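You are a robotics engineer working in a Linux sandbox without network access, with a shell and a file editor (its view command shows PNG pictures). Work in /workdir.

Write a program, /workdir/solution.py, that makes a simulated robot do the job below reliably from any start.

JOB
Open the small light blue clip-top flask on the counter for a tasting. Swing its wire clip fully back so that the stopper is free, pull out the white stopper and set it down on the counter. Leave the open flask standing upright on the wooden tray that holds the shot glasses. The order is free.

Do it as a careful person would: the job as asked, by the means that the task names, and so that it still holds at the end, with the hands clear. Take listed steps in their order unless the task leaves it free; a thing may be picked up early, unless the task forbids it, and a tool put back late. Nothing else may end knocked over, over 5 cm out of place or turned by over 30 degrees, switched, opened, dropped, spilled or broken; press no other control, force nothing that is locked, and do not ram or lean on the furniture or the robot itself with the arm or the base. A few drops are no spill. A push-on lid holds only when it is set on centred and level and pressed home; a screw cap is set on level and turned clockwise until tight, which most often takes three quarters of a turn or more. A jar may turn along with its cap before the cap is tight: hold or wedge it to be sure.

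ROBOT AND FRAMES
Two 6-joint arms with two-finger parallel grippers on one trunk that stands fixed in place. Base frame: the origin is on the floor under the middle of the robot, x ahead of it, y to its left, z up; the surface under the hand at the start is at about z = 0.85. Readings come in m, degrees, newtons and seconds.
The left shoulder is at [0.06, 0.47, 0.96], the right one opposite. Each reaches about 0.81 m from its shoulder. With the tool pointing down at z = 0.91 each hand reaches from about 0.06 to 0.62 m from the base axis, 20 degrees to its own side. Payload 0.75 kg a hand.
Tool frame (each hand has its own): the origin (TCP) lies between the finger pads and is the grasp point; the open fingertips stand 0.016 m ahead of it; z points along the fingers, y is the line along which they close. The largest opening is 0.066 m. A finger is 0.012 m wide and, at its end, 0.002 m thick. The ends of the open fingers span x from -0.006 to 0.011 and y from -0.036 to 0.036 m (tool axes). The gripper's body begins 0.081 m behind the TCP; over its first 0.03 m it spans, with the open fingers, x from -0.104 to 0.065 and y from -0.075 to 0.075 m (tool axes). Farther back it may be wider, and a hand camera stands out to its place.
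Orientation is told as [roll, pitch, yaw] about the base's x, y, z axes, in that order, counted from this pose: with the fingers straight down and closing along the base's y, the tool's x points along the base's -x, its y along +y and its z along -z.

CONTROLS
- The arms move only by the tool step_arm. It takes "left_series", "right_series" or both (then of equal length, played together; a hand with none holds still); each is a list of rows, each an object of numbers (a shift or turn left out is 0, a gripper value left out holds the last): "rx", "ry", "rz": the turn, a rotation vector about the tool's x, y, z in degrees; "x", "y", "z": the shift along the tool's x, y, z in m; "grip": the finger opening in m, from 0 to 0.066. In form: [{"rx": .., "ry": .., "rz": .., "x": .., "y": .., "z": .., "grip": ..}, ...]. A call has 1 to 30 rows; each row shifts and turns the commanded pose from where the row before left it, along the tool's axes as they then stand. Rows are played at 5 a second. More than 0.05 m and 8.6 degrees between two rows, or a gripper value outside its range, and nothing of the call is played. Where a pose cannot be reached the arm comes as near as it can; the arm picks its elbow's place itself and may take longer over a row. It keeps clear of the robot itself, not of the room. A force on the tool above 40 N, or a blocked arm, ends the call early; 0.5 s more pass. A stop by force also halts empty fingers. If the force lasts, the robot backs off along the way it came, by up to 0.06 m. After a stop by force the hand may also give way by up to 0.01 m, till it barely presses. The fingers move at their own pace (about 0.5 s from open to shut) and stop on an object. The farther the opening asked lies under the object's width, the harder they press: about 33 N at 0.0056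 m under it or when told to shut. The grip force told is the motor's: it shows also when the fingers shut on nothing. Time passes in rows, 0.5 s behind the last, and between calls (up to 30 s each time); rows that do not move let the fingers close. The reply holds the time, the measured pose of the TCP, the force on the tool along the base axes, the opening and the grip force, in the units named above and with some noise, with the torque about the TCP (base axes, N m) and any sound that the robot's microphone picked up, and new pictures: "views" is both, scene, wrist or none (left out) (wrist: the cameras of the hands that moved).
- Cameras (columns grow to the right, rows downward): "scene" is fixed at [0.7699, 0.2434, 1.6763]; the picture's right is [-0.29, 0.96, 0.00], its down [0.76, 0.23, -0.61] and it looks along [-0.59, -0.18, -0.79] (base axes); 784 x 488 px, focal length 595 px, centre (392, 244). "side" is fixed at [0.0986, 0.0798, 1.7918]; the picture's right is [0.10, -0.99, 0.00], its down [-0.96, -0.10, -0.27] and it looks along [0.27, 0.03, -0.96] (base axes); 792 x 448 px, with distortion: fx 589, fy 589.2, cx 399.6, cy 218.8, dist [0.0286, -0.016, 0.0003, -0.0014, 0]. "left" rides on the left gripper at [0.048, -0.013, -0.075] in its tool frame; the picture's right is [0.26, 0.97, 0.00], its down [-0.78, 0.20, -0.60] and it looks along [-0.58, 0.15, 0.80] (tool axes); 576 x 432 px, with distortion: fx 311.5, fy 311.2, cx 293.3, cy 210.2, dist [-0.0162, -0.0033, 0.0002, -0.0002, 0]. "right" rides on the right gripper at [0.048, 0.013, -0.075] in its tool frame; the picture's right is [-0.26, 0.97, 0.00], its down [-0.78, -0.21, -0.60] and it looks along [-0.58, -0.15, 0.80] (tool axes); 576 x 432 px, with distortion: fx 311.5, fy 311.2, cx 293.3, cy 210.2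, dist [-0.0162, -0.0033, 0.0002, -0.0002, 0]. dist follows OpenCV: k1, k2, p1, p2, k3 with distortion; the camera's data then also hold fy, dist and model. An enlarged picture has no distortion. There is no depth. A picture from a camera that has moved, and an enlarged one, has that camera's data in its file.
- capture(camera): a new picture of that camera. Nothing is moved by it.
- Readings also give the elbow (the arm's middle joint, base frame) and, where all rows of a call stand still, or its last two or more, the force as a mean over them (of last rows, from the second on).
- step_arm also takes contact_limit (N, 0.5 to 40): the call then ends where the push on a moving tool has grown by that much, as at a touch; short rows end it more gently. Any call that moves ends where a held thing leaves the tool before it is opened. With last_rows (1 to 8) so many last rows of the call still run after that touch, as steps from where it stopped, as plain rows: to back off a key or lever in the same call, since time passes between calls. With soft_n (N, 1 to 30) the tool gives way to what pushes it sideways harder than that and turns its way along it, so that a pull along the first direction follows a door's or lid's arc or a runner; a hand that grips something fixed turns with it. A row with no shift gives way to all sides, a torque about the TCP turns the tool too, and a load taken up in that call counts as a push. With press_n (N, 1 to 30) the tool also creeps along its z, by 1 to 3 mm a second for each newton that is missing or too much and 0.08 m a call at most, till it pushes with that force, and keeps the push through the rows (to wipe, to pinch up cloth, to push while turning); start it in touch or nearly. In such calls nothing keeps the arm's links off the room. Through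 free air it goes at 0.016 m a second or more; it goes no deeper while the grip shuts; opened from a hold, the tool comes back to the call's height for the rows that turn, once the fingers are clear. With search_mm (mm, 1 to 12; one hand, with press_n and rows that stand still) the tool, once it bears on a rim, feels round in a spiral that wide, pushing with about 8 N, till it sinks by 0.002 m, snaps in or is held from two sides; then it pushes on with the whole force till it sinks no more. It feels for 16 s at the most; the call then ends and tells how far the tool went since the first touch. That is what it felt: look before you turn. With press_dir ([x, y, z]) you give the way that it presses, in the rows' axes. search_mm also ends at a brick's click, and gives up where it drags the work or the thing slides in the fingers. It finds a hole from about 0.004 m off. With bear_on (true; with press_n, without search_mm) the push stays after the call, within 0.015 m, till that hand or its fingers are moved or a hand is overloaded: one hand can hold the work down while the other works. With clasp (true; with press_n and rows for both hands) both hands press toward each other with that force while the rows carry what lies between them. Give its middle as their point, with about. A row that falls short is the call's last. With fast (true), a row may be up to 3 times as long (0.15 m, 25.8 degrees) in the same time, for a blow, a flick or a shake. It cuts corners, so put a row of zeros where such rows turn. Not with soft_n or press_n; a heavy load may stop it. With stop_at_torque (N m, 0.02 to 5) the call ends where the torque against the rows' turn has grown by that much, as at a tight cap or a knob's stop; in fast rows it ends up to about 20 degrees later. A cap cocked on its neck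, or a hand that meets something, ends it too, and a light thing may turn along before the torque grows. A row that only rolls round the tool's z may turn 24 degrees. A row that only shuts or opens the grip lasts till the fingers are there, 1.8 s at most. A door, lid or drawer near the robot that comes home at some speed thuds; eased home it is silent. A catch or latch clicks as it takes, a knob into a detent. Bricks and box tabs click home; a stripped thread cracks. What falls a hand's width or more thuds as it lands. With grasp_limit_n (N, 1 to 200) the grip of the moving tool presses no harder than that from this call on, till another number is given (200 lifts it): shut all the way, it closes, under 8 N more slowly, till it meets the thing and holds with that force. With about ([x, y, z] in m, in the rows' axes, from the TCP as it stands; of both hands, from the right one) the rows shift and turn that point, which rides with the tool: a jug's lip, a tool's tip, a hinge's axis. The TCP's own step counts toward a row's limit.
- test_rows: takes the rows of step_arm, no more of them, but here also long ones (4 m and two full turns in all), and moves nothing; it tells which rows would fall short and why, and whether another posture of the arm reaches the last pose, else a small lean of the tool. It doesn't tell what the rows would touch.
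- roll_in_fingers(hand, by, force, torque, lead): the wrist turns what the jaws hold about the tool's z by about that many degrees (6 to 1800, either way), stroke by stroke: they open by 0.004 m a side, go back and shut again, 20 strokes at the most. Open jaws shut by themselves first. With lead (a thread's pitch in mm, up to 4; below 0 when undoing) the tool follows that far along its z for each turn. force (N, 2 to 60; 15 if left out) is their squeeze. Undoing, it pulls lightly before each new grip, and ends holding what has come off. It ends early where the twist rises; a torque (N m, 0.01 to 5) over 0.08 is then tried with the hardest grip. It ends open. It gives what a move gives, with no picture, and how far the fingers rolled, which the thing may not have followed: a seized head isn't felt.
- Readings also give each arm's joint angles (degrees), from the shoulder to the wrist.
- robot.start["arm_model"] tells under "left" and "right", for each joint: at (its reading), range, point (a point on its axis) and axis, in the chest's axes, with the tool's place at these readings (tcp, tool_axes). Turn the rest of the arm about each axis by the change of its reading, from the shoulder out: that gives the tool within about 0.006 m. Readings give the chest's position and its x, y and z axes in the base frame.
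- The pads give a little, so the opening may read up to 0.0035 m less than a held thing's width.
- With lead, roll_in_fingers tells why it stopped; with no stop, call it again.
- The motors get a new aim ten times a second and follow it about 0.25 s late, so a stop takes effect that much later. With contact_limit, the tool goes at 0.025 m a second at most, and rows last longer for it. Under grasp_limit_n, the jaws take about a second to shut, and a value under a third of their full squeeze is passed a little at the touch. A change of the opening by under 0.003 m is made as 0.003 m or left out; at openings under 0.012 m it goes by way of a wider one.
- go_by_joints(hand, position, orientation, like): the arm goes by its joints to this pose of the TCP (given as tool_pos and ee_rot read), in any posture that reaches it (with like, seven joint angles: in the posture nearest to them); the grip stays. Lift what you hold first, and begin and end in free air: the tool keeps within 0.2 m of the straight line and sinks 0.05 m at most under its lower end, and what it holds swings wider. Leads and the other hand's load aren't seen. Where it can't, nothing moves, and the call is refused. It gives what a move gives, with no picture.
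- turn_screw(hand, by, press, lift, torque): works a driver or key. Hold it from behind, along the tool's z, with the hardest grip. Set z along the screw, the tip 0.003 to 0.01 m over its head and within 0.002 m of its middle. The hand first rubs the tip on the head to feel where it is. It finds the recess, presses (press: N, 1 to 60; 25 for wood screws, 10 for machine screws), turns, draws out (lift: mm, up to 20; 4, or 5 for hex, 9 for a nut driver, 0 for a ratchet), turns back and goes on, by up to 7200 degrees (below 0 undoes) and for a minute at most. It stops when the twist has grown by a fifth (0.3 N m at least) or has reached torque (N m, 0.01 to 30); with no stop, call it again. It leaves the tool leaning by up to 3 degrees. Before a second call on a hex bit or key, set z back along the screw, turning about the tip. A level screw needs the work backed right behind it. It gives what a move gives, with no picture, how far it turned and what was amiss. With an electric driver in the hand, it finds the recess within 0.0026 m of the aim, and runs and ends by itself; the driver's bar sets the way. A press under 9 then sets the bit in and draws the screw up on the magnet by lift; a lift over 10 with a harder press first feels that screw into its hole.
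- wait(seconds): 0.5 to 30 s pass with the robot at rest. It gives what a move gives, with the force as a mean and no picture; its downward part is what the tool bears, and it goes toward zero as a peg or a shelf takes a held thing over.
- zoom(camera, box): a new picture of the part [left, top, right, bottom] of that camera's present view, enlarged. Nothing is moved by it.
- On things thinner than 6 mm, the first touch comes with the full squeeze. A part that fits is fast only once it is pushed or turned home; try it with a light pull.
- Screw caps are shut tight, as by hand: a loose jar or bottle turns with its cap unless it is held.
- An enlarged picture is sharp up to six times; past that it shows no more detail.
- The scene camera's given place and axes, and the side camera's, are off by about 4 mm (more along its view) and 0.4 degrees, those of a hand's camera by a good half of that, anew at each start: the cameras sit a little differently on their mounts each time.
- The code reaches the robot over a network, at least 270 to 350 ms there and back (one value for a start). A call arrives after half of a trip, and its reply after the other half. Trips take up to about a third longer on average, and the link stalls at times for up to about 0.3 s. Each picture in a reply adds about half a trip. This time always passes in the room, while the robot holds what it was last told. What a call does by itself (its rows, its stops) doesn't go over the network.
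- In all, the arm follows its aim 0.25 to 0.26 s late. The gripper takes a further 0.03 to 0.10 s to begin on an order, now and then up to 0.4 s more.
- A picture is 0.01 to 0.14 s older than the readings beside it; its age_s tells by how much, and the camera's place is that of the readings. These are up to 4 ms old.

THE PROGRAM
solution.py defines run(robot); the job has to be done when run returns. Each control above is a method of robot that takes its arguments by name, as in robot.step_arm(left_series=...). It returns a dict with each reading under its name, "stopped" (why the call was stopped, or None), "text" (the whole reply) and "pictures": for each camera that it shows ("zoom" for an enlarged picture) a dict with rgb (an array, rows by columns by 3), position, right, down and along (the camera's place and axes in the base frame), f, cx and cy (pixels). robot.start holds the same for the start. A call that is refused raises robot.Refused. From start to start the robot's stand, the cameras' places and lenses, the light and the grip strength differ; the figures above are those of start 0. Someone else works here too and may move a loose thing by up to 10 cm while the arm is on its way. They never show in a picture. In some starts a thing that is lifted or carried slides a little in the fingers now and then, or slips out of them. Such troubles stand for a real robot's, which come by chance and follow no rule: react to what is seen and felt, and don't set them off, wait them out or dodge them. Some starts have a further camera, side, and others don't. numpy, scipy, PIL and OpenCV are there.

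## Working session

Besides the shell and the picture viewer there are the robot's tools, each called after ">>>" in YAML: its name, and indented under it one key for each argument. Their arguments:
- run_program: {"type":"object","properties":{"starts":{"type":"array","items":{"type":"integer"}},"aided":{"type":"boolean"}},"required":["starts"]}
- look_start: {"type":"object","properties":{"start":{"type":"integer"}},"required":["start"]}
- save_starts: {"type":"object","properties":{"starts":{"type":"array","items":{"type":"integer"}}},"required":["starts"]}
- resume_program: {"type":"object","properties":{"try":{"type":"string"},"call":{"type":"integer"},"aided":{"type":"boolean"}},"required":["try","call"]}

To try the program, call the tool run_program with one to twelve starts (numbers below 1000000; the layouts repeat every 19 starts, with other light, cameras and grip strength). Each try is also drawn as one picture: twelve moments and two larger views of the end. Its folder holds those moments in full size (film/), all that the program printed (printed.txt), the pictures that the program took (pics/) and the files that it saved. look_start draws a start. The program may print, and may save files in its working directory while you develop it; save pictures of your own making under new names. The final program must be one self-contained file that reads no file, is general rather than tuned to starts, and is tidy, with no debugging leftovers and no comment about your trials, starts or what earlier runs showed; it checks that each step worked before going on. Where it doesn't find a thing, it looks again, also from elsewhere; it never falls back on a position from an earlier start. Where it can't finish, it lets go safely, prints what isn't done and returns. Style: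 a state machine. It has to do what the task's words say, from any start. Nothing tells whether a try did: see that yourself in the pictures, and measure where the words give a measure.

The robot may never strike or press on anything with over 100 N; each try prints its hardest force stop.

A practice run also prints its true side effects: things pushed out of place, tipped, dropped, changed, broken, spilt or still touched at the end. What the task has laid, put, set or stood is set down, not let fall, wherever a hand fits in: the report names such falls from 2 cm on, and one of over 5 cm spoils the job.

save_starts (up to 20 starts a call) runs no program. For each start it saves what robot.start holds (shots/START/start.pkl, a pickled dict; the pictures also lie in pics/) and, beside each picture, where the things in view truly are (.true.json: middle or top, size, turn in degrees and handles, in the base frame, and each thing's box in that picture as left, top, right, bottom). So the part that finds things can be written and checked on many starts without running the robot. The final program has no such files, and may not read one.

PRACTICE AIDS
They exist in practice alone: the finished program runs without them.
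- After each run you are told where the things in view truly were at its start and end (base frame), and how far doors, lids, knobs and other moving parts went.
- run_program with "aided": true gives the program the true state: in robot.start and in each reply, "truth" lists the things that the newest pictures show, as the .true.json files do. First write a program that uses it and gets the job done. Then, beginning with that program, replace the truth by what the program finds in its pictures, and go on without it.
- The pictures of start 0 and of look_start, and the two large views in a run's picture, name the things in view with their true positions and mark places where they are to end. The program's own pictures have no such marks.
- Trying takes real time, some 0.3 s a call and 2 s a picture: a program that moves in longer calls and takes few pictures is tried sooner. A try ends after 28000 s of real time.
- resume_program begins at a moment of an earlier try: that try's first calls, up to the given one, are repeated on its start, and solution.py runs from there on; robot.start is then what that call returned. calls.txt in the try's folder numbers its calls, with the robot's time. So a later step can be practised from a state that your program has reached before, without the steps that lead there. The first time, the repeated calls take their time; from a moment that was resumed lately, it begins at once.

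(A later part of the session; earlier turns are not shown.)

```bash
cd /workdir && cat src/a_*.py src/b_*.py
```

```text
"""Opens the clip-top flask, leaves it standing on the tray and lays its stopper on the counter.

The left hand is the holder, the right hand the opener. The holder takes the flask by the neck while
the opener pushes the clip off its catch, then by the body while the opener swings the clip back.
The holder carries the flask to the tray, still stoppered so that it cannot spill, and steadies it
there while the opener pulls the stopper. The arms' readings are too far off to be shared, so each
hand keeps its own estimate of the flask and works by its own camera.
"""
from collections import Counter
from contextlib import suppress
from dataclasses import dataclass, replace
from enum import Enum

import cv2
import numpy as np
from scipy.ndimage import gaussian_filter1d
from scipy.spatial.transform import Rotation

MM = 0.001
UP = np.array([0.0, 0.0, 1.0])
TOOL_DOWN = np.diag([-1.0, 1.0, -1.0])
COUNTER_Z = 0.85


# ---------------------------------------------------------------- geometry

def turn(vector):
    """Rotation matrix of a rotation vector given in degrees."""
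    return Rotation.from_rotvec(vector, degrees=True).as_matrix()


def turn_of(matrix):
    """Rotation vector, in degrees, of a rotation matrix."""
    return Rotation.from_matrix(matrix).as_rotvec(degrees=True)


def norm(vector):
    return float(np.linalg.norm(vector))


def wrap(angle):
    return (angle + 180.0) % 360.0 - 180.0


def heading_of(vector):
    return float(np.degrees(np.arctan2(vector[1], vector[0])))


def level(heading):
    """Horizontal unit vector with this heading."""
    return np.array([np.cos(np.radians(heading)), np.sin(np.radians(heading)), 0.0])


def aim(heading, dip):
    """Tool axes with the fingers along a heading, dipped below the horizontal, closing level."""
    return turn(heading * UP) @ turn([0.0, dip - 90.0, 0.0]) @ TOOL_DOWN


def righting(axis):
    """The least turn that makes this axis vertical."""
    normal = np.cross(axis, UP)
    return turn(normal / max(norm(normal), 1e-9) * np.degrees(np.arctan2(norm(normal), axis[2])))


@dataclass(frozen=True)
class Pose:
    """A rigid placement: origin p and axes R."""
    p: np.ndarray
    R: np.ndarray

    def __call__(self, points):
        return np.asarray(points, float) @ self.R.T + self.p

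    def __matmul__(self, other):
        return Pose(self(other.p), self.R @ other.R)

    def inverse(self):
        return Pose(-self.p @ self.R, self.R.T)

    def shifted(self, shift):
        return Pose(self.p + shift, self.R)

    def turned(self, rotation, about):
        return Pose(about + rotation @ (self.p - about), rotation @ self.R)

    def backed(self, distance):
        """The pose drawn back along its own z."""
        return self.shifted(-distance * self.R[:, 2])

    def toward(self, other, share):
        return Pose(self.p + share * (other.p - self.p),
                    self.R @ turn(share * turn_of(self.R.T @ other.R)))

    @property
    def heading(self):
        return heading_of(self.R[:, 0])

    @property
    def tilt(self):
        return float(np.degrees(np.arccos(np.clip(self.R[2, 2], -1.0, 1.0))))


def upright(x, y, z, heading):
    return Pose(np.array([x, y, z], float), turn(heading * UP))


def raised(pose, z):
    """The pose, lifted to this level if it lies lower."""
    return pose.shifted(max(z - pose.p[2], 0.0) * UP)


# ---------------------------------------------------------------- pictures

class View:
    """A picture freed of distortion, with its camera (x right, y down, z along the view)."""

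    def __init__(self, picture, correction=0.0):
        self.f = picture["f"]
        self.centre = np.array([picture["cx"], picture["cy"]]) - 0.5
        self.rgb = np.ascontiguousarray(picture["rgb"], np.uint8)
        if "dist" in picture:
            plain = np.array([[self.f, 0, self.centre[0]], [0, self.f, self.centre[1]], [0, 0, 1]])
            lens = plain.copy()
            lens[1, 1] = picture.get("fy", self.f)
            maps = cv2.initUndistortRectifyMap(lens, np.array(picture["dist"], float), None, plain,
                                               self.rgb.shape[1::-1], cv2.CV_32FC1)
            self.rgb = cv2.remap(self.rgb, *maps, cv2.INTER_CUBIC, borderMode=cv2.BORDER_REPLICATE)
        axes = np.array([picture["right"], picture["down"], picture["along"]], float).T
        self.camera = Pose(np.add(picture["position"], correction), Rotation.from_matrix(axes).as_matrix())
        self.size = np.array(self.rgb.shape[1::-1])
        self.tone = np.log(self.rgb.astype(np.float32) + 25.0)

    def depth(self, points):
        return (np.asarray(points) - self.camera.p) @ self.camera.R[:, 2]

    def project(self, points):
        local = (np.asarray(points) - self.camera.p) @ self.camera.R
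        return self.centre + self.f * local[..., :2] / np.maximum(local[..., 2:], 0.01)

    def ray(self, pixel):
        direction = self.camera.R @ np.append((np.asarray(pixel) - self.centre) / self.f, 1.0)
        return direction / norm(direction)

    def at_height(self, pixel, z):
        """Where the ray through a pixel meets the level z."""
        direction = self.ray(pixel)
        return self.camera.p + direction * (z - self.camera.p[2]) / min(direction[2], -1e-3)

    def shows(self, pixels, margin=3.0):
        return np.all((pixels >= margin) & (pixels <= self.size - 1 - margin), axis=-1)


def sample(image, pixels):
    """Interpolated values of an image on a grid of pixel positions."""
    return cv2.remap(image, np.asarray(pixels, np.float32), None, cv2.INTER_LINEAR,
                     borderMode=cv2.BORDER_REPLICATE)


# ---------------------------------------------------------------- the flask's shape
# Its frame: origin under the foot, z up, y along the clip's hinge; the clip swings toward +x,
# the side that bears the red charm.

PIVOT_Z = 114.0 * MM
CLIP_RADIUS = 37.7 * MM
CLIP_HALF_WIDTH = 13.0 * MM
CLIP_OPEN = 85.0
WIRE_RADIUS = 1.0 * MM
STOPPER_Z = 144.5 * MM
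STOPPER_FOOT = 10.5 * MM
BODY, STOPPER, WIRE = range(3)


def rings(*sections):
    """Points on elliptic sections given as (z, half depth, half width) in mm."""
    around = np.linspace(0.0, 2.0 * np.pi, 48, endpoint=False)
    return MM * np.vstack([np.c_[x * np.cos(around), y * np.sin(around), np.full(48, z)]
                           for z, x, y in sections])


BODY_POINTS = rings((9.5, 11.6, 16.8), (20, 11.9, 19.7), (30, 12.1, 21.8), (40, 12.2, 23.2),
                    (50, 12.3, 24.0), (60, 12.3, 24.0), (70, 12.2, 23.1), (80, 12.1, 21.2),
                    (90, 11.9, 18.3), (100, 11.5, 14.2), (105, 11.1, 11.6), (107, 9.8, 10.0))
STOPPER_POINTS = rings((140.3, 9.8, 9.8), (147.6, 9.8, 9.8), (149.0, 8.4, 8.4))


def clip_point(angle, radius, side):
    """A point of the clip in the flask's frame; side runs from -1 to 1 across it."""
    angle = np.radians(angle)
    return np.stack(np.broadcast_arrays(radius * np.sin(angle), side * CLIP_HALF_WIDTH,
                                        PIVOT_Z + radius * np.cos(angle)), -1)


@dataclass(frozen=True)
class Flask:
    """Where the flask is, the state of its parts, and how well each part matched a picture."""
    pose: Pose
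    clip: float = 0.0
    parts: tuple = (BODY, STOPPER, WIRE)
    match: tuple = (0.0, 0.0, 0.0)

    @property
    def top(self):
        return self.pose(STOPPER_Z * UP)

    @property
    def score(self):
        return sum(self.match[part] for part in self.parts)

    @property
    def seen(self):
        top = self.match[STOPPER] + 0.4 * self.match[WIRE] * (WIRE in self.parts)
        return self.match[BODY] > 0.45 or (STOPPER in self.parts and top > 0.38)


def outline(view, pose, cloud, count):
    """Evenly spaced points on a convex part's silhouette, and the outward normals in the picture."""
    pixels = view.project(pose(cloud))
    hull = cv2.convexHull(pixels.astype(np.float32), returnPoints=False)[:, 0]
    after = np.roll(hull, -1)
    sight = pose.inverse()(view.camera.p) - cloud[hull]
    sight /= np.linalg.norm(sight, axis=1, keepdims=True)
    lengths = np.linalg.norm(np.cross(cloud[after] - cloud[hull], sight), axis=1) + 1e-9
    ends = np.cumsum(lengths)
    places = (np.arange(count) + 0.5) / count * ends[-1]
    edge = np.searchsorted(ends, places)
    share = ((ends[edge] - places) / lengths[edge])[:, None]
    points = share * cloud[hull[edge]] + (1.0 - share) * cloud[after[edge]]
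    return points, normals_of(pixels[after[edge]] - pixels[hull[edge]])


def normals_of(tangents):
    return tangents[:, ::-1] * [1.0, -1.0] / (np.linalg.norm(tangents, axis=1, keepdims=True) + 1e-9)


def wire_line(view, flask):
    """Points on the middle of the clip's wire, but for those that are seen end-on or lie behind the neck."""
    radii = np.linspace(0.008, CLIP_RADIUS - 0.003, 18)
    stretches = (clip_point(flask.clip, radii, -1.0), clip_point(flask.clip, radii, 1.0),
                 clip_point(flask.clip, CLIP_RADIUS, np.linspace(-0.8, 0.8, 16)))
    points, normals = [], []
    for line in stretches:
        ends = flask.pose(line[[0, -1]])
        run = np.diff(view.project(ends), axis=0)
        if norm(run) * view.depth(ends[0]) / view.f > 0.25 * norm(ends[1] - ends[0]):
            points.append(line)
            normals.append(np.repeat(normals_of(run), len(line), axis=0))
    points, normals = np.vstack(points), np.vstack(normals)
    sight = flask.pose.inverse()(view.camera.p) - points
    share = -(points * sight)[:, :2].sum(axis=1) / (sight[:, :2] ** 2).sum(axis=1)
    nearest = points + np.maximum(share, 0.0)[:, None] * sight
    seen = (np.hypot(nearest[:, 0], nearest[:, 1]) > 10.0 * MM) | (nearest[:, 2] > 149.0 * MM)
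    return points[seen], normals[seen]


def stopper_line(view, pose):
    """The silhouette of the stopper's head, with the near halves of its lower rim and of its top face's rim."""
    points, normals = outline(view, pose, STOPPER_POINTS, 60)
    upper = points[:, 2] > STOPPER_POINTS[0, 2] + 0.5 * MM
    facing = turn((heading_of(pose.inverse()(view.camera.p)) + np.linspace(-70.0, 70.0, 14))[:, None] * UP)
    rims = [facing @ point for point in (STOPPER_POINTS[0], STOPPER_POINTS[48])]
    return (np.vstack([points[upper], *rims]),
            np.vstack([normals[upper], *(-normals_of(np.gradient(view.project(pose(rim)), axis=0)) for rim in rims)]))


def part_line(view, flask, part):
    if part == BODY:
        return outline(view, flask.pose, BODY_POINTS, 110)
    return stopper_line(view, flask.pose) if part == STOPPER else wire_line(view, flask)


def edge_evidence(view, places, normals, part, reach):
    """How much the picture looks like this part's edge, from 0 to 1, along each normal.

    Gives the offsets (m), the evidence for each place and offset, and pixels per metre.
    """
    scale = view.f / np.maximum(view.depth(places), 0.02)
    step = WIRE_RADIUS / 6.0
    pad = 18
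    offsets = step * np.arange(-int(reach / step) - pad, int(reach / step) + pad + 1)
    across = normals * scale[:, None]
    along = across[:, ::-1] * [1.0, -1.0]
    grid = view.project(places)[:, None] + offsets[:, None] * across[:, None]
    tone = np.mean([sample(view.tone, grid + side * MM * along[:, None])
                    for side in (-0.8, -0.4, 0.0, 0.4, 0.8)], axis=0)
    blur = max(0.35 * MM if part == BODY else 0.2 * MM, 0.7 / np.median(scale)) / step
    slope = gaussian_filter1d(tone, blur, axis=1, order=1) * blur * 2.5
    if part == BODY:
        evidence = saturated(slope[..., 0] - slope[..., 1], 0.09)
    elif part == STOPPER:
        inside = np.roll(whiteness(gaussian_filter1d(tone, blur, axis=1)), int(2.0 * blur + 2.0), axis=1)
        evidence = saturated(-slope[..., 1:].mean(axis=2), 0.08) * inside
    else:
        colour = slope - slope.mean(axis=2, keepdims=True)
        power = (slope ** 2).mean(axis=2) + 6.0 * (colour ** 2).mean(axis=2)
        edge = power / (power + 0.5 * gaussian_filter1d(power, 2.5 * blur, axis=1) + 0.06 ** 2)
        evidence = np.roll(edge, 6, axis=1) * np.roll(edge, -6, axis=1) * greyness(gaussian_filter1d(tone, 4.0, axis=1)) ** 0.5
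    evidence *= view.shows(grid)
    return offsets[pad:-pad], evidence[:, pad:-pad], scale


def saturated(value, half):
    value = np.maximum(value, 0.0)
    return value ** 2 / (value ** 2 + half ** 2)


def greyness(tone):
    return 1.0 / (1.0 + (np.ptp(tone, axis=-1) / 0.4) ** 4)


def whiteness(tone):
    return np.clip((tone.min(axis=-1) - 4.6) / 0.7, 0.0, 1.0) / (1.0 + (np.ptp(tone, axis=-1) / 0.3) ** 4)


def varied(flask, change, about):
    """The flask shifted (mm) and turned (degrees) about a point, with its clip swung on (degrees)."""
    pose = flask.pose.turned(turn(change[3:6]), about).shifted(change[:3] * MM)
    return replace(flask, pose=pose, clip=flask.clip + change[6])


def matched(views, flask):
    """The flask with the mean evidence that the views give for each part."""
    match = []
    for part in (BODY, STOPPER, WIRE):
        found = [np.zeros(3)]
        for view in views:
            points, normals = part_line(view, flask, part)
            places = flask.pose(points)
            evidence = edge_evidence(view, places, normals, part, 0.6 * MM if part == BODY else 0.35 * MM)[1]
            found.append(evidence.max(axis=1)[view.shows(view.project(places))])
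        match.append(float(np.concatenate(found).mean()))
    return replace(flask, match=tuple(match))


def fit_flask(views, guess, spread, blurs=(2.5, 2.0, 1.5, 1.0, 0.8, 0.6, 0.5, 0.4)):
    """Draws the model onto the edges in the views.

    spread is the guess's uncertainty, in the terms of varied(); blurs are the search widths in mm.
    """
    about = guess.pose(0.1 * UP)
    change = np.zeros(7)
    prior = np.diag(1.0 / np.maximum(spread, 1e-3) ** 2)
    for blur in blurs:
        flask = varied(guess, change, about)
        hinge, pivot = flask.pose.R[:, 1], flask.pose(PIVOT_Z * UP)
        slopes, evidences, noises, widths = [], [], [], []
        for view in views:
            for part in flask.parts:
                points, normals = part_line(view, flask, part)
                places = flask.pose(points)
                offsets, evidence, scale = edge_evidence(view, places, normals, part, 3.5 * blur * MM)
                arms = places - about - change[:3] * MM
                motions = ([np.tile(axis * MM, (len(places), 1)) for axis in np.eye(3)]
                           + [np.radians(np.cross(axis, arms)) for axis in np.eye(3)]
                           + [np.radians(np.cross(hinge, places - pivot)) * (part == WIRE)])
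                moved = view.project(places + 0.1 * np.array(motions)) - view.project(places)
                slopes.append((10.0 * (moved * normals).sum(axis=2) / scale / MM).T)
                evidences.append(evidence ** 3)
                noises.append(np.hypot(1.6 if part == BODY else 0.7, 2.0 / scale / MM))
                widths.append(np.full((len(places), 1), min(blur, 1.5) if part == STOPPER else blur))
        slope, evidence, noise = np.vstack(slopes), np.vstack(evidences), np.concatenate(noises)
        step = np.zeros(7)
        for _ in range(5):
            weight = evidence * np.exp(-0.5 * ((offsets / MM - (slope @ step)[:, None]) / np.vstack(widths)) ** 2)
            total = weight.sum(axis=1)
            wanted = weight @ offsets / MM / (total + 1e-9)
            weighted = slope.T * total / (total + 0.15) / (noise ** 2 + (2.0 * blur) ** 2)
            step = np.linalg.solve(weighted @ slope + prior, weighted @ wanted - prior @ change)
        change = change + step
    return matched(views, varied(guess, change, about))


def blueness(view):
    """How much each pixel has the flask's light blue, from 0 to 1."""
    red, green, blue = np.moveaxis(cv2.GaussianBlur(view.tone, (0, 0), 0.8), 2, 0)
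    return (np.clip((green - red - 0.02) / 0.06, 0, 1)
            * np.clip((1.2 * (green - red) + 0.07 - (blue - green)) / 0.05, 0, 1)
            * np.clip((0.36 - (blue - green)) / 0.06, 0, 1) * np.clip((blue - green + 0.04) / 0.04, 0, 1))


def slid_onto_colours(view, guess, reach):
    """The guess shifted across the view, by up to reach, to where it best covers blue and white."""
    scale = view.f / view.depth(guess.pose(PIVOT_Z * UP))
    shrink = min(1.0, 1.0 / MM / scale)
    pad = int(reach * scale * shrink)
    layers = [(BODY_POINTS, blueness(view))] + [(STOPPER_POINTS, 2.0 * whiteness(view.tone))] * (STOPPER in guess.parts)
    score = 0.0
    for cloud, colour in layers:
        colour = cv2.resize(colour, None, fx=shrink, fy=shrink, interpolation=cv2.INTER_AREA)
        hull = cv2.convexHull((view.project(guess.pose(cloud)) * shrink + pad).astype(np.int32))
        inside = cv2.fillConvexPoly(np.zeros(np.add(colour.shape, 2 * pad), np.float32), hull, 1.0)
        pattern = 2.0 * inside - cv2.dilate(inside, np.ones((9, 9), np.uint8))
        score += cv2.matchTemplate(pattern, colour, cv2.TM_CCORR)
        score -= cv2.matchTemplate(inside, np.full_like(colour, 0.3), cv2.TM_CCORR)
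    shift = (pad - np.array(cv2.minMaxLoc(score)[3])) / shrink / scale
    return replace(guess, pose=guess.pose.shifted(view.camera.R[:, :2] @ shift))


def rough_fit(view, guess, spread, reach):
    """The best fit from the guess itself and from several starts up to reach across the view."""
    sight = view.ray(view.project(guess.pose(PIVOT_Z * UP)))
    fits = [fit_flask([view], guess, spread)]
    for depth in np.array([-1.2, 0.0, 1.2]) * spread[0] * MM:
        start = slid_onto_colours(view, replace(guess, pose=guess.pose.shifted(depth * sight)), reach)
        fits += [fit_flask([view], replace(start, pose=start.pose.backed(drop * MM)), spread) for drop in (-3, 0, 3)]
    return max(fits, key=lambda fit: fit.score)


def fit_clip(views, flask):
    """The flask with its clip sought over the whole travel; in doubt it has not gone back toward shut."""
    loose = np.array([1.5, 1.5, 1.5, 2.0, 0.3, 5.0, 4.0])
    wires = [fit_flask(views, replace(flask, clip=angle, parts=(WIRE,)), loose, (2.0, 1.4, 1.0, 0.6))
             for angle in np.linspace(0.0, CLIP_OPEN + 5.0, 16)]
    fits = []
    for wire in sorted(wires, key=lambda fit: fit.match[WIRE])[-3:] + [flask]:
        for swing in (-12.0, -6.0, 0.0, 6.0, 12.0) if wire is flask and flask.clip > 45.0 else (-6.0, 0.0, 6.0):
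            start = Flask(flask.pose @ upright(0.0, 0.0, 0.0, swing), np.clip(wire.clip, 0.0, CLIP_OPEN),
                          flask.parts + (WIRE,))
            fits.append(fit_flask(views, start, np.array([3.0, 3.0, 3.0, 1.5, 1.5, 3.0, 2.0])))
    return max(fits, key=lambda fit: fit.score + 2.0 * fit.match[WIRE] - 0.4 * (fit.clip < flask.clip - 20.0))
```

```bash
cd /workdir && cat src/c_*.py src/d_*.py
```

```text
# ---------------------------------------------------------------- finding things

CELL = 2.0 * MM
COUNTER = np.stack(np.meshgrid(np.arange(0.1, 0.9, CELL), np.arange(-0.6, 0.7, CELL), [COUNTER_Z],
                               indexing="ij"), -1)[:, :, 0]
TRAY_HALF = np.array([0.114, 0.164])
TRAY_RIMS = (0.040, 0.048)
TRAY_FLOOR = 0.009
TRAY_HEIGHT = 0.062
CHARM_POINTS = MM * np.array([[15.0, y, z] for y in (-8.0, -6.0, -4.0) for z in (46.0, 52.0, 58.0, 64.0)])
LYING = Pose(MM * np.array([-58.0, 0.0, 14.0]), turn([0.0, 90.0, 0.0]))
HALF_ROUND = upright(0.0, 0.0, 0.0, 180.0)
# Silhouettes of the open fingers for a camera on the tool's +y side.
FINGER_OUTLINES = MM * np.array([[[14.1, 41, -8], [9.1, 33, 13.9], [-1.5, 33, 14.9], [-3.7, 33, -10]],
                                 [[-9.2, -33, -10], [-3.4, -33, 18], [7.2, -33, 17.9], [13.2, -41, -8]]])


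def mount_error(view, tool):
    """How far a hand's camera sits from its given place, in tool axes, told by the open fingers."""
    side = np.sign(tool.inverse()(view.camera.p)[1])
    edges = np.array([np.linspace(a, b, 14)[1:-1] for finger in FINGER_OUTLINES * [1.0, side, 1.0]
                      for a, b in zip(finger, finger[1:])])
    outward = -side * normals_of(np.gradient(view.project(tool(edges)), axis=1).reshape(-1, 2))
    cube = np.stack(np.meshgrid(*[np.linspace(-1.0, 1.0, 15)] * 3), -1).reshape(-1, 1, 3)
    error = np.zeros(3)
    for span, blur in ((9.0 * MM, 3.0), (3.0 * MM, 1.5), (1.0 * MM, 1.0)):
        red = cv2.GaussianBlur(view.rgb[..., 0].astype(np.float32), (0, 0), blur)
        pixels = view.project(tool(edges.reshape(-1, 3) - error - span * cube))
        contrast = (sample(red, pixels + blur * outward) - sample(red, pixels - blur * outward)).mean(axis=1)
        error = error + span * cube[contrast.argmax(), 0]
    return error if contrast.max() > 15.0 else np.zeros(3)


def seen_at(view, image, points):
    """Values of a one-channel image at a grid of places; 0 where the view does not show them."""
    pixels = view.project(points)
    return sample(image.astype(np.float32), pixels) * (view.shows(pixels) & (view.depth(points) > 0.03))


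def best_cell(score):
    return COUNTER[np.unravel_index(score.argmax(), score.shape)]


def standing_map(view):
    """For each cell of the counter, how much the view looks as if the flask stood there."""
    blue = blueness(view)
    aside = np.cross(COUNTER - view.camera.p, UP)
    aside /= np.linalg.norm(aside, axis=2, keepdims=True) + 1e-9
    inside, around = ([seen_at(view, blue, COUNTER + MM * (z * UP + way * width * aside))
                       for z in heights for way in (-1.0, 1.0)]
                      for width, heights in ((7.0, (20, 38, 56, 74, 92)), (34.0, (20, 56, 92, 130))))
    return cv2.GaussianBlur(np.mean(inside, axis=0) - 1.5 * np.mean(around, axis=0), (0, 0), 2.0)


def standing_fit(view, guess, headings=range(0, 360, 30)):
    """The best fit of a flask that stands near the guess, with about one of these headings."""
    spread = np.array([15.0, 15.0, 0.5, 0.5, 0.5, 20.0, 1.0])
    fits = []
    for heading in headings:
        start = slid_onto_colours(view, replace(guess, pose=upright(*guess.pose.p, heading)), 0.04)
        shift = view.at_height(view.project(start.top), guess.top[2]) - start.top
        fits.append(fit_flask([view], replace(start, pose=start.pose.shifted(shift)), spread))
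    return max(fits, key=lambda fit: fit.score)


def fallen_map(view):
    """For each cell of the counter, how much the view looks as if the flask lay there."""
    blue = seen_at(view, blueness(view), COUNTER + LYING.p[2] * UP)
    return cv2.GaussianBlur(blue, (0, 0), 0.012 / CELL) - 2.0 * cv2.GaussianBlur(blue, (0, 0), 0.06 / CELL)


def fallen_fit(view, guess):
    """The best fit of a flask that lies with its middle near the guess's foot, with any heading."""
    spread = np.array([12.0, 12.0, 5.0, 6.0, 6.0, 20.0, 1.0])
    starts = (replace(guess, pose=upright(*guess.pose.p, heading) @ LYING) for heading in range(0, 360, 30))
    return max((fit_flask([view], slid_onto_colours(view, start, 0.03), spread) for start in starts),
               key=lambda fit: fit.score)


def charm_way(view, pose):
    """A vector toward the flask's side with the red charm; the longer, the more clearly the view tells it."""
    red, green, blue = np.moveaxis(cv2.GaussianBlur(view.tone, (0, 0), 1.0), 2, 0)
    slack = int(2.0 * MM * view.f / view.depth(pose.p)) + 1
    redness = cv2.dilate(saturated(red - 2.0 * green + blue - 0.15, 0.12), np.ones((2 * slack + 1,) * 2, np.uint8))
    body = cv2.convexHull(view.project(pose(BODY_POINTS)).astype(np.float32))
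    way = np.zeros(3)
    for frame in (pose, pose @ HALF_ROUND):
        pixels = view.project(frame(CHARM_POINTS))
        covered = np.array([cv2.pointPolygonTest(body, tuple(pixel), False) > 0 for pixel in pixels])
        shown = view.shows(pixels) & ~(covered & (frame.inverse()(view.camera.p)[0] < 0.0))
        way += frame.R[:, 0] * np.mean(shown * (sample(redness, pixels[None])[0] - 0.3))
    return way


def facing(flask, way):
    """The flask, turned half round if its +x does not point this way."""
    return flask if flask.pose.R[:, 0] @ way >= 0.0 else replace(flask, pose=flask.pose @ HALF_ROUND)


def woodness(view):
    """How much each pixel has the colour of wood, from 0 to 1."""
    red, green, blue = np.moveaxis(cv2.GaussianBlur(view.tone, (0, 0), 1.0), 2, 0)
    return np.clip((red - green - 0.02) / 0.06, 0, 1) * np.clip((green - blue - 0.06) / 0.08, 0, 1)


def stopper_map(view, z):
    """For each cell at this level, how much the view shows a small pale thing there with wood all round it."""
    places = COUNTER + (z - COUNTER_Z) * UP
    ring = cv2.circle(np.zeros((27, 27), np.uint8), (13, 13), 13, 1)
    light, grey, wood = (cv2.GaussianBlur(seen_at(view, image, places), (0, 0), 0.003 / CELL)
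                         for image in (view.tone.min(axis=2), greyness(view.tone), woodness(view)))
    return (light - cv2.dilate(light, ring)) * grey * np.clip(2.0 * cv2.filter2D(wood, -1, ring / ring.sum()) - 0.6, 0, 1)


def find_stopper(views, near, reach):
    """The place, level with a point and within reach of it, where the views show the stopper; or None."""
    scores = np.maximum([stopper_map(view, near[2]) for view in views], 0.0)
    score = (scores.max(axis=0) + scores.min(axis=0)) * (np.linalg.norm(COUNTER - near, axis=2) < reach)
    return np.append(best_cell(score)[:2], near[2]) if score.max() > 0.2 else None


def edge_map(view, height):
    """The edges on wood as seen from above, in complex numbers: strength, and twice the normal's heading."""
    places = COUNTER + height * UP
    tone = cv2.GaussianBlur(sample(view.tone[..., 1], view.project(places)), (0, 0), 0.8)
    slope = np.gradient(tone, axis=0) + 1j * np.gradient(tone, axis=1)
    wood = cv2.erode(seen_at(view, woodness(view), places), np.ones((7, 7), np.uint8))
    return wood * saturated(np.abs(slope), 0.035) * np.exp(2j * np.angle(slope))


def find_tray(views, last=None):
    """The pose of the rectangle of wooden walls that the views show best, in doubt near the last one; or None."""
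    edges = [sum(edge_map(view, height) for view in views) for height in TRAY_RIMS]
    steps = CELL * np.arange(-120, 121)
    offsets = np.stack(np.meshgrid(steps, steps, indexing="ij"), -1)
    found = []
    for heading in range(-90, 90, 3):
        beyond = np.abs(offsets @ turn(heading * UP)[:2, :2]) - TRAY_HALF
        walls = []
        for axis in (0, 1):
            across = (edges[axis] * np.exp(-2j * np.radians(heading + 90.0 * axis))).real.astype(np.float32)
            narrow, wide = (np.exp(-0.5 * (beyond[..., axis] / width) ** 2) * (beyond[..., 1 - axis] < 0.0)
                            for width in (0.011, 0.025))
            walls.append(cv2.filter2D(across, -1, narrow / narrow.sum() - 0.7 * wide / wide.sum()))
        score = np.sqrt(np.maximum(walls[0], 0.0) * np.maximum(walls[1], 0.0))
        score *= (score > 0.09) * (1.0 + 0.4 * (np.linalg.norm(COUNTER - last.p, axis=2) < 0.008) if last else 1.0)
        found.append((upright(*best_cell(score), heading), score.max()))
    tray, score = max(found, key=lambda entry: entry[1])
    return tray if score > 0.0 else None


def beyond_tray(tray, places):
    """How far places lie outside the tray's walls; negative inside."""
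    return (np.abs(tray.inverse()(places)[..., :2]) - TRAY_HALF).max(axis=-1)


def free_spot(views, wish, allowed):
    """The allowed cell of the counter nearest to the wish that some view shows as bare wood."""
    clutters = []
    for view in views:
        clutter = np.abs(edge_map(view, 0.0)) ** 3 + 1.0 - seen_at(view, np.minimum(3.0 * woodness(view), 1.0), COUNTER)
        clutters.append(cv2.GaussianBlur(clutter, (0, 0), 0.006 / CELL))
    clutter = cv2.GaussianBlur(np.min(clutters, axis=0), (0, 0), 0.02 / CELL)
    distance = np.linalg.norm((COUNTER - wish)[..., :2], axis=2)
    return best_cell(allowed * 10.0 - clutter - 2.0 * distance)


# ---------------------------------------------------------------- arms

WIDE_OPEN = 0.066
# How far the tool trails its goal when it presses lightly or firmly.
LIGHT_TOUCH, FIRM_TOUCH = 0.004, 0.0065
# Elbow angles under which an arm moves unevenly, and under which it is too stretched to work.
EASY_BEND, LEAST_BEND = 63.0, 47.0


class Trouble(Exception):
    """A step did not work."""


class Chain:
    """Kinematics of one arm, from the robot's own description."""

    def __init__(self, start, side):
        model = start["arm_model"][side]
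        chest = np.array(start["chest position"])
        self.rest = np.array(model["at"])
        self.limits = np.array(model["range"]).T
        self.points = np.array(model["point"]) + chest
        self.axes = np.array(model["axis"])
        self.shoulder = self.points[1]
        self.tool = Pose(np.array(model["tcp"]) + chest,
                         Rotation.from_matrix(np.array(model["tool_axes"]).T).as_matrix())

    def forward(self, joints):
        """The tool's pose and Jacobian."""
        link = Pose(np.zeros(3), np.eye(3))
        points, axes = [], []
        for rotation, point, axis in zip(turn(self.axes * (joints - self.rest)[:, None]), self.points, self.axes):
            points.append(link(point))
            axes.append(link.R @ axis)
            link = link @ Pose(point - rotation @ point, rotation)
        tool = link @ self.tool
        return tool, np.hstack([np.cross(axes, tool.p - np.array(points)), axes]).T

    def pose(self, joints):
        return self.forward(joints)[0]

    def solve(self, goal, joints):
        """Joint angles for a pose, sought from the given ones, and what is left of the distance."""
        weights = np.array([1.0, 1.0, 1.0, 0.2, 0.2, 0.2])
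        for _ in range(60):
            tool, jacobian = self.forward(joints)
            miss = np.append(goal.p - tool.p, np.radians(turn_of(goal.R @ tool.R.T))) * weights
            if norm(miss) < 3e-5:
                break
            jacobian = jacobian * weights[:, None]
            damping = np.eye(6) * (1e-5 + 0.1 * miss @ miss)
            step = np.degrees(jacobian.T @ np.linalg.solve(jacobian @ jacobian.T + damping, miss))
            joints = np.clip(joints + step * min(1.0, 20.0 / np.abs(step).max()), *self.limits)
        return joints, norm(miss)

    def posture(self, goal):
        """Joint angles for a pose with the forearm least twisted; None where it is out of reach."""
        seeds = (np.append(self.rest[:4], [0.0, 60.0, roll]) for roll in (0.0, -120.0, 120.0))
        found = [joints for joints, miss in (self.solve(goal, seed) for seed in seeds) if miss < 0.001]
        return min(found, key=lambda joints: abs(joints[4]) + 360.0 * (joints[5] < 0.0), default=None)

    def bend(self, goal):
        """The elbow's angle at a pose; 0 where it is out of reach."""
        joints = self.posture(goal)
        return 0.0 if joints is None else joints[3]


class Arm:
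    """One arm. Poses are in the terms of its own readings; commands make up for sag, friction and load."""

    # Degrees by which a joint trails its command: a fixed part, and a part per metre of the wrist's reach.
    SAG = np.array([[0.0, 0.0, 0.0, -0.43, 0.25, 0.0, 0.0], [0.0, -2.9, 0.0, 0.0, 0.0, 0.0, 0.0]])
    FRICTION = np.array([[0.12, 0.32, 0.0, 0.37, 0.1, 0.18, 0.14], [0.0, 1.86, 0.0, 0.0, 0.0, 0.0, 0.0]])
    STIFFNESS = np.array([157.0, 300.0, 1.0, 400.0, 100.0, 120.0, 40.0])
    MOST_TRIM = 0.4

    def __init__(self, rig, side):
        start = rig.robot.start
        self.rig, self.side = rig, side
        self.chain = Chain(start, side)
        self.read(start)
        self.stay()
        self.command, self.trim = self.pose, np.zeros(7)
        self.mount = mount_error(View(start["pictures"][side]), self.pose)
        self.flask = None

    def read(self, reply):
        rotation = Rotation.from_euler("xyz", reply[self.side + "_ee_rot"], degrees=True)
        self.pose = Pose(np.array(reply[self.side + "_tool_pos"]), rotation.as_matrix() @ TOOL_DOWN)
        self.joints = self.chain.solve(self.pose, np.array(reply[self.side + "_joint angles"]))[0]
        self.opening = reply[self.side + "_gripper_width"]
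        self.squeeze = reply[self.side + "_grasp_force"]

    @property
    def holding(self):
        return self.squeeze > 12.0 and 0.008 < self.opening < 0.056

    @property
    def outward(self):
        return level(heading_of(self.pose.p - self.chain.shoulder))

    def go(self, goal):
        """Goes to a pose by the joints; the rows that follow then start from a known command."""
        joints = self.chain.posture(goal)
        if joints is None:
            raise Trouble(f"the {self.side} arm does not reach {np.round(goal.p, 2)}")
        self.stay()
        self.goal, self.goal_joints = goal, joints
        self.rig.take_in(self.send_goal(), [self])

    def send_goal(self):
        command = self.chain.pose(self.goal_joints + self.lead())
        angles = Rotation.from_matrix(command.R @ TOOL_DOWN).as_euler("xyz", degrees=True)
        reply = self.rig.robot.go_by_joints(hand=self.side, position=command.p.tolist(),
                                            orientation=angles.tolist(), like=self.goal_joints.tolist())
        self.command = command
        return reply

    def restart(self):
        """Gives the arm a known command again after a stop, leaving it where it is."""
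        self.stay()
        self.command = self.chain.pose(self.joints + self.lead())
        with suppress(self.rig.robot.Refused):
            self.read(self.send_goal())

    def stay(self):
        """Makes the present pose the goal, with no push and no lead against friction."""
        self.goal, self.goal_joints = self.pose, self.joints
        self.way, self.force = np.zeros(7), np.zeros(3)

    def lead(self):
        """How far the command has to lie beyond the goal, in degrees of each joint."""
        wrist = self.goal.backed(0.2).p - self.chain.shoulder
        jacobian = self.chain.forward(self.goal_joints)[1]
        return ([1.0, norm(wrist[:2])] @ (self.SAG + self.FRICTION * self.way) + self.trim
                + np.degrees(self.force @ jacobian[:3] / self.STIFFNESS))

    def rows(self, path, stride=0.048):
        """Rows that lead through a list of joint angles while the tool presses with self.force."""
        rows = []
        for joints in path:
            self.way = np.clip(self.way + (joints - self.goal_joints) / 0.03, -1.0, 1.0)
            self.goal, self.goal_joints = self.chain.pose(joints), joints
            start, end = self.command, self.chain.pose(joints + self.lead())
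            parts = 1 + int(max(norm(end.p - start.p) / stride, norm(turn_of(start.R.T @ end.R)) / 8.4))
            for part in range(parts):
                command = start.toward(end, (part + 1) / parts)
                step = self.command.inverse() @ command
                rows.append(dict(zip(("x", "y", "z", "rx", "ry", "rz"), np.append(step.p, turn_of(step.R)).tolist())))
                self.command = command
        return rows

    def bearing(self, force):
        """Rows that bring the tool's push to this force while it stays in place."""
        self.force = force
        return self.rows([self.goal_joints], stride=0.005)

    def line(self, goals, speed):
        """Joint angles along straight lines from the present goal through these poses."""
        path, start, joints = [], self.goal, self.goal_joints
        for goal in goals:
            count = 1 + int(max(norm(goal.p - start.p), 0.003 * norm(turn_of(start.R.T @ goal.R))) / (0.2 * speed))
            for index in range(count):
                joints, miss = self.chain.solve(start.toward(goal, (index + 1) / count), joints)
                if miss > 0.003:
                    raise Trouble(f"the {self.side} arm does not reach {np.round(goal.p, 2)}")
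                path.append(joints)
            start = goal
        return path

    def push(self, *goals, speed=0.03):
        """Moves on from the last goal, with no correction: for work in contact."""
        self.rig.play({self: self.rows(self.line(goals, speed))})

    def move(self, *goals, speed=0.08, within=np.inf):
        """Moves through free air, and makes up what is missing until the tool is that near."""
        for _ in range(3):
            self.stay()
            self.push(*goals, speed=speed)
            self.trim = np.clip(self.trim + 0.4 * (self.goal_joints - self.joints), -self.MOST_TRIM, self.MOST_TRIM)
            if norm(self.pose.p - self.goal.p) < within:
                break
            goals = goals[-1:]

    def feel(self, *goals):
        """Moves through these poses one by one; tells whether the tool got through without being held up."""
        for goal in goals:
            self.push(goal)
            if norm(self.pose.p - goal.p) > 0.011:
                return False
        return True

    def touch_down(self, depth, lag=FIRM_TOUCH):
        """Goes down in small steps until the tool is held up by that lag; tells whether it was within that depth."""
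        self.stay()
        for _ in range(int((depth + lag) / 0.003) + 1):
            self.push(self.goal.shifted(-0.003 * UP))
            if self.pose.p[2] - self.goal.p[2] > lag:
                return True
        return False

    def grip(self, opening, force=200.0):
        self.rig.play({self: [{"grip": float(min(opening, WIDE_OPEN))}]}, grasp_limit_n=force)

    def grasp(self):
        """Closes gently, then firmly; tells whether the fingers hold something."""
        for force in (8.0, 200.0):
            with suppress(Trouble):
                self.grip(0.0, force)
        return self.holding

    def let_go(self, opening=WIDE_OPEN):
        self.rig.relax(self)
        self.grip(self.opening + 0.008)
        self.grip(opening)


class Rig:
    """The robot's arms and cameras."""

    def __init__(self, robot):
        self.robot = robot
        self.arms = {side: Arm(self, side) for side in ("left", "right")}
        self.fixed = [camera for camera in ("scene", "side") if camera in robot.start["pictures"]]

    def play(self, series, **options):
        """Plays the rows of one arm, or of both together, and lets them come to rest."""
        count = 1 + max(map(len, series.values()))
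        series = {arm: rows + [{"x": 0.0}] * (count - len(rows)) for arm, rows in series.items()}
        for first in range(0, count, 30):
            batch = {arm.side + "_series": rows[first:first + 30] for arm, rows in series.items()}
            self.take_in(self.robot.step_arm(**batch, **options), series)

    def take_in(self, reply, moved):
        """Takes the readings from the reply to a move of these arms."""
        for arm in self.arms.values():
            arm.read(reply)
        if reply["stopped"]:
            for arm in moved:
                arm.restart()
            raise Trouble(reply["stopped"])

    def relax(self, *arms):
        """Eases off whatever these arms press with, leaving them where they are."""
        for arm in arms:
            arm.stay()
        self.play({arm: arm.bearing(np.zeros(3)) for arm in arms})

    def view(self, camera, box=None):
        """A new picture of a camera, or of a part of its view."""
        reply = self.robot.capture(camera=camera) if box is None else self.robot.zoom(camera=camera, box=box)
        picture = reply["pictures"][camera if box is None else "zoom"]
        arm = self.arms.get(camera)
        return View(picture, arm.pose.R @ arm.mount if arm else 0.0)

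    def close_up(self, camera, view, point, radius):
        """An enlarged picture of what lies within a radius of a point in the camera's present view."""
        half = np.clip(radius * view.f / max(view.depth(point), 0.02), 20.0, view.size[1] / 2.0)
        centre = np.clip(view.project(point), half, view.size - half)
        return self.view(camera, [int(edge) for edge in (*(centre - half), *(centre + half))])
```

```bash
cd /workdir && sed -n 1,330p src/e_job.py
```

```text
# ---------------------------------------------------------------- the job

@dataclass(frozen=True)
class Stance:
    """A tool's place at the flask, in mm, with y counted toward the arm's own side, and its aim in degrees.

    skew is the least angle between the tool's heading and the arm's; it keeps the wrist from going straight.
    """
    x: float
    y: float
    z: float
    dip: float
    twist: float = 0.0
    skew: float = 0.0

    def at(self, arm, back=0.0, flask=None):
        """The pose for this arm, drawn back from the flask's axis by a distance."""
        frame = flask or arm.flask.pose
        side = np.sign(frame.inverse()(arm.chain.shoulder)[1])
        heading = -side * (90.0 + self.twist)
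        skew = wrap(frame.heading + heading - heading_of(frame.p - arm.chain.shoulder))
        if abs(skew) < self.skew:
            frame = frame @ upright(0.0, 0.0, 0.0, np.copysign(self.skew, skew - self.twist) - skew)
        return frame @ Pose(MM * np.array([self.x, side * self.y, self.z]) - back * level(heading),
                            aim(heading, self.dip))

    def aimed(self, arm, axes, back=0.0):
        """The pose for this arm, turned about the part that it works on until the tool has these axes."""
        pose, anchor = self.at(arm), arm.flask.pose(min(self.z * MM, STOPPER_Z) * UP)
        return pose.turned(axes @ pose.R.T, anchor).shifted(-back * level(heading_of(axes[:, 2])))


AT_NECK = Stance(-2.0, -16.0, 116.0, dip=28.0, twist=8.0, skew=17.0)
AT_BODY = Stance(1.0, 9.0, 93.5, dip=28.0, twist=8.0, skew=17.0)
OVER_CATCH = Stance(24.5, 11.0, 174.0, dip=45.0)
AT_STOPPER = Stance(0.0, 5.0, 153.5, dip=45.0)
OVERLOOK = Stance(0.0, 35.0, 178.0, dip=45.0)
OVER_FALLEN = Stance(16.0, 0.0, 72.0, dip=18.0, twist=90.0)
FINGERTIP = np.array([0.008, 0.0, 0.016])
BELLY = 0.058 * UP
BODY_OPENING = 0.0285
CATCH_OPENING = 0.058
STOPPER_OPENING = RAKE_OPENING = 0.04
CLIP_FREE = 10.0
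CLIP_BACK = 81.0
TRAVEL_Z = 1.07
CARRY_LIFT = TRAY_HEIGHT + 0.022
LOW_LIFT = 0.035
WORK_REACH, PULL_REACH = 0.66, 0.72
# Uncertainties of an estimate of the flask, in the terms of varied().
UNSURE = np.array([12.0, 12.0, 12.0, 4.0, 4.0, 3.0, 2.0])
JOSTLED = np.array([5.0, 5.0, 4.0, 3.0, 3.0, 5.0, 5.0])
IN_HAND = np.array([4.0, 4.0, 4.0, 3.0, 3.0, 1.0, 1.0])
NEAR = np.array([3.0, 3.0, 3.0, 2.0, 2.0, 2.0, 2.0])
STEADY = np.array([3.0, 3.0, 3.0, 0.7, 0.7, 1.0, 2.0])


class State(Enum):
    """The steps of the job; each value names the method that does it and returns the next state."""
    SURVEY = "survey"
    APPROACH = "approach"
    HOLD_NECK = "hold_neck"
    PRESENT = "present"
    RELEASE_CATCH = "release_catch"
    HOLD_BODY = "hold_body"
    SWING_CLIP = "swing_clip"
    CARRY = "carry"
    STEADY_FLASK = "steady_flask"
    PULL_STOPPER = "pull_stopper"
    LAY_STOPPER = "lay_stopper"
    LEAVE_FLASK = "leave_flask"
    RECOVER = "recover"
    STAND_UP = "stand_up"
    DRAW_NEARER = "draw_nearer"
    TURN_ON_TRAY = "turn_on_tray"
    DONE = "done"


class Job:
    MOST_VISITS = 10

    def __init__(self, robot):
        self.failures = (Trouble, robot.Refused)
        self.rig = Rig(robot)
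        self.holder, self.opener = self.arms = tuple(self.rig.arms.values())
        self.views, self.surveyed, self.misses = {}, [], []
        self.tray = None
        self.standing = self.held = None
        self.body_grip = AT_BODY
        self.clip = 0.0
        self.stopper_out = self.stopper_laid = self.flask_left = False

    def run(self):
        state, visits, reason = State.SURVEY, Counter(), "a step had no effect"
        while state is not State.DONE and visits[state] < self.MOST_VISITS:
            visits[state] += 1
            try:
                state = getattr(self, state.value)()
            except self.failures as failure:
                state, reason = State.RECOVER, failure
        if state is not State.DONE:
            self.give_up()
        parts = {"the clip is not swung back": self.clip_back, "the stopper is not out": self.stopper_out,
                 "the stopper is not seen set down on the counter": self.stopper_laid,
                 "the open flask is not left standing on the tray": self.flask_left}
        if not all(parts.values()):
            print(f"Not finished ({reason}):", "; ".join(part for part, done in parts.items() if not done))

    def give_up(self):
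        for arm in (self.opener, self.holder):
            try:
                self.clear(arm)
            except self.failures as failure:
                print(f"The {arm.side} hand could not be drawn back: {failure}")

    # ------------------------------------------------------------ the usual states

    def survey(self):
        """Finds the tray and the flask."""
        tray = None
        for views in self.vantages():
            tray = tray or find_tray(views.values(), self.tray)
            if tray:
                self.tray = tray
                self.holder.flask = flask = self.spot_flask(views)
                if flask:
                    return State.APPROACH if flask.pose.tilt < 30.0 else State.STAND_UP
        raise Trouble(f"the {'flask' if tray else 'tray'} is not to be seen")

    def approach(self):
        """Brings the holder up to the flask, and makes sure that the flask has not been moved meanwhile."""
        holder = self.holder
        self.travel(holder, AT_NECK.at(holder, back=0.1))
        again = self.spot_flask(self.overview())
        if again and norm(again.top - holder.flask.top) > 0.02:
            holder.flask = again
            return State.APPROACH if again.pose.tilt < 30.0 else State.RECOVER
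        flask = self.look(holder, UNSURE, reach=0.06)
        holder.flask = facing(flask, charm_way(self.rig.view(holder.side), flask.pose) + 0.2 * flask.pose.R[:, 0])
        holder.move(AT_NECK.at(holder, back=0.05))
        self.look(holder, NEAR, clip=True)
        return State.HOLD_NECK if self.clip < CLIP_FREE else State.HOLD_BODY

    def hold_neck(self):
        self.take_flask(AT_NECK)
        return State.PRESENT

    def present(self):
        """Brings the opener over the held flask; first moves the flask if it stands badly for what is left to do."""
        opener = self.opener
        opener.flask = Flask(self.sighted())
        axes = OVERLOOK.at(opener).R
        if not self.suits_both(opener.flask.pose):
            axes = self.easy_axes() if self.clip > 50.0 else None
        if axes is None:
            self.bring_to_middle()
            opener.flask = Flask(self.sighted())
            axes = OVERLOOK.at(opener).R
        opener.grip(CATCH_OPENING)
        self.travel(opener, OVERLOOK.aimed(opener, axes, back=0.06))
        self.look(opener, UNSURE, reach=0.08)
        return State.RELEASE_CATCH if self.clip < CLIP_FREE else State.SWING_CLIP

    def release_catch(self):
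        """Sets a fingertip on the stopper behind the clip's bar, and pushes harder until the bar gives way."""
        holder, opener = self.arms
        opener.move(OVER_CATCH.at(opener, back=0.03))
        self.look(opener, NEAR)
        self.home_in(opener, OVER_CATCH)
        if not opener.touch_down(0.014):
            raise Trouble("the fingertip missed the stopper")
        forward = opener.flask.pose.R[:, 0]
        # Along an arm its joints' friction bears most of the load, so less of that part is commanded.
        push, brace = (forward - 0.6 * (forward @ arm.outward) * arm.outward for arm in (opener, holder))
        self.strain([(force * push - (2.0 + 0.1 * force) * UP, -force * brace - 3.0 * UP)
                     for force in np.arange(6.0, 37.0, 2.5)], 0.015 * forward)
        opener.move(opener.pose.shifted(0.015 * UP - 0.003 * forward), OVERLOOK.at(opener, back=0.02).shifted(0.01 * UP))
        self.straighten()
        self.look(opener, JOSTLED, reach=0.04, clip=True)
        return State.HOLD_NECK if self.clip < CLIP_FREE else State.HOLD_BODY

    def hold_body(self):
        """Takes the flask under the clip's pivot, which leaves the clip its whole way."""
        presented = self.holder.holding
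        self.take_body()
        if presented:
            return State.SWING_CLIP
        return self.after_clip() if self.clip_back else State.PRESENT

    def swing_clip(self):
        """Leads the clip round to its stop with one finger, which starts just clear of the stopper's rim."""
        opener = self.opener
        opener.grip(STOPPER_OPENING)
        axes = OVERLOOK.at(opener).R if self.clip < 50.0 else opener.goal.R
        opener.move(OVERLOOK.aimed(opener, axes))
        frame = self.look(opener, JOSTLED, reach=0.04, clip=True).pose
        if self.clip < CLIP_FREE:
            raise Trouble("the clip is on its catch")
        before = self.clip
        finger = axes @ FINGERTIP - 0.5 * STOPPER_OPENING * np.sign(axes[:, 1] @ frame.R[:, 0]) * axes[:, 1]
        side = np.sign(frame.inverse()(opener.chain.shoulder)[1])
        angles = np.linspace(min(self.clip, 65.0) - 13.0, CLIP_OPEN + 10.0, 9)
        tips = clip_point(angles, np.interp(angles, (0.0, 25.0, 45.0), (0.0305, 0.033, 0.03)),
                          side * np.interp(angles, (22.0, 50.0), (1.1, 0.2)))
        path = [Pose(tip - finger, axes) for tip in frame(tips)]
        opener.move(path[0].shifted(0.006 * UP), within=0.002)
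        if self.clip < 28.0 and opener.touch_down(0.01, LIGHT_TOUCH):
            rise = opener.pose.p[2] + 0.002 - path[0].p[2]
            path = [pose.shifted(rise * share * UP) for pose, share in zip(path, np.linspace(1.0, 0.0, len(path)))]
        if opener.feel(*path):
            opener.touch_down(0.014, LIGHT_TOUCH)
        opener.move(opener.pose.backed(0.012).shifted(0.018 * UP), OVERLOOK.aimed(opener, axes))
        self.look(opener, NEAR, clip=True)
        if self.clip > CLIP_BACK:
            return self.after_clip()
        if self.clip > before + 5.0 or self.clip < 50.0:
            return State.SWING_CLIP
        self.body_grip = replace(AT_BODY, z=max(self.body_grip.z - 2.0, AT_BODY.z - 4.0))
        return State.HOLD_BODY

    def carry(self):
        """Stands the flask on the tray, as near to its middle as the opener's reach allows."""
        self.park(self.opener)
        foot = self.sighted().p
        self.lift_flask(CARRY_LIFT)
        for _ in range(3):
            before = self.tray
            toward = self.opener.chain.shoulder - before.p
            spot = before.p + np.clip(norm(toward) - PULL_REACH, 0.04, 0.11) * level(heading_of(toward))
            goal = self.carried(foot, spot)
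            self.move_flask(goal.shifted(CARRY_LIFT * UP))
            self.tray = find_tray(self.overview().values(), before) or before
            if norm(self.tray.p - before.p) < 0.015:
                break
        self.set_down(goal.shifted(TRAY_FLOOR * UP))
        if beyond_tray(self.tray, self.sighted().p) > -0.015:
            raise Trouble("the flask has missed the tray")
        return State.STEADY_FLASK

    def steady_flask(self):
        """Lets the flask settle, sees whether the clip has stayed back, and takes a new grip."""
        self.take_body(clip=True)
        return self.after_clip() if self.clip_back else State.PRESENT

    def pull_stopper(self):
        """Grips the stopper's head and pulls against the holder, harder and harder, until it comes up."""
        opener = self.opener
        opener.flask = Flask(self.sighted())
        axes = self.easy_axes()
        if axes is None:
            self.bring_to_middle()
            return State.PULL_STOPPER
        opener.grip(STOPPER_OPENING)
        self.travel(opener, AT_STOPPER.aimed(opener, axes, back=0.06).backed(0.02))
        self.look(opener, UNSURE, reach=0.06)
        opener.move(AT_STOPPER.aimed(opener, axes, back=0.02).backed(0.015))
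        self.look(opener, JOSTLED)
        self.home_in(opener, AT_STOPPER)
        if not opener.grasp():
            raise Trouble("the fingers missed the stopper")
        if not self.strain([(force * UP, -0.9 * force * UP) for force in np.arange(8.0, 54.0, 3.0)], 0.012 * UP):
            raise Trouble("the stopper does not come out")
        if not opener.holding:
            raise Trouble("the fingers slid off the stopper")
        self.stopper_out = True
        return State.LAY_STOPPER

    def lay_stopper(self):
        """Sets the stopper down on a bare place of the counter, and sees whether it is there."""
        opener = self.opener
        spot = self.bare_spot(allowed=np.linalg.norm(COUNTER - self.holder.flask.pose.p - [0.0, 0.02, 0.0], axis=2) > 0.14)
        dip = np.clip(np.degrees(np.arcsin(-opener.pose.R[2, 2])), 38.0, 45.0)
        over = Pose(spot + 0.05 * UP, aim(1.3 * heading_of(spot - opener.chain.shoulder), dip))
        high = max(opener.pose.p[2] + 0.01, COUNTER_Z + 0.19)
        opener.move(raised(opener.pose, high), raised(over, high - 0.04), over)
        if not (opener.holding and opener.touch_down(0.06)):
            raise Trouble("the stopper has not been set down")
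        opener.let_go(STOPPER_OPENING)
        self.park(opener)
        self.stopper_laid = find_stopper(self.overview().values(), spot + 0.01 * UP, 0.08) is not None
        return self.after_clip()

    def leave_flask(self):
        """Lets the flask go, and sees whether it has stayed upright with its clip back."""
        holder = self.holder
        self.park(self.opener)
        holder.let_go()
        holder.move(holder.pose.shifted(-0.04 * level(heading_of(holder.pose.R[:, 2]))), speed=0.04)
        if (self.standing.inverse() @ self.look(holder, JOSTLED, clip=True).pose).tilt > 12.0:
            raise Trouble("the flask has not stayed upright")
        if not self.clip_back:
            raise Trouble("the clip has not stayed back")
        self.park(holder)
        self.flask_left = True
        return State.DONE

    def after_clip(self):
        """The next state while the flask is held with its clip back."""
        if not self.on_tray:
            return State.CARRY
        return State.LEAVE_FLASK if self.stopper_out else State.PULL_STOPPER

    # ------------------------------------------------------------ the states after a mishap

    def recover(self):
        """Goes on with a stopper that is in hand; else clears the hands, so that all can be looked at afresh."""
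        self.rig.relax(*self.arms)
        if self.stopper_out and not self.stopper_laid and self.opener.holding:
            return State.LAY_STOPPER
        self.clear(self.opener)
        self.clear(self.holder)
        return State.SURVEY

    def stand_up(self):
        """Takes the fallen flask from above, turns it upright and stands it between the arms."""
        self.holder.flask = self.opener.flask = facing(self.holder.flask, UP)
        choice = self.easiest([(arm, OVER_FALLEN.at(arm).backed(0.1)) for arm in self.arms])
        if not choice:
            return State.TURN_ON_TRAY if self.on_tray else State.DRAW_NEARER
        arm = choice[0]
        held = self.pick_fallen(arm, OVER_FALLEN)
        goal = upright(*self.middle(), 160.0 if arm is self.holder else 180.0)
        arm.go(goal.shifted(0.13 * UP) @ held.inverse())
        arm.move(goal.shifted(LOW_LIFT * UP) @ held.inverse())
        guess = Flask(arm.pose @ held, self.clip, self.parts)
        flask = max((rough_fit(view, guess, 2.0 * UNSURE, 0.04) for view in self.close_ups(guess)), key=lambda fit: fit.score)
        if flask.seen:
            arm.move(arm.pose.turned(righting(flask.pose.R[:, 2]), arm.pose.p))
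        self.clear(arm)
        return State.SURVEY
```

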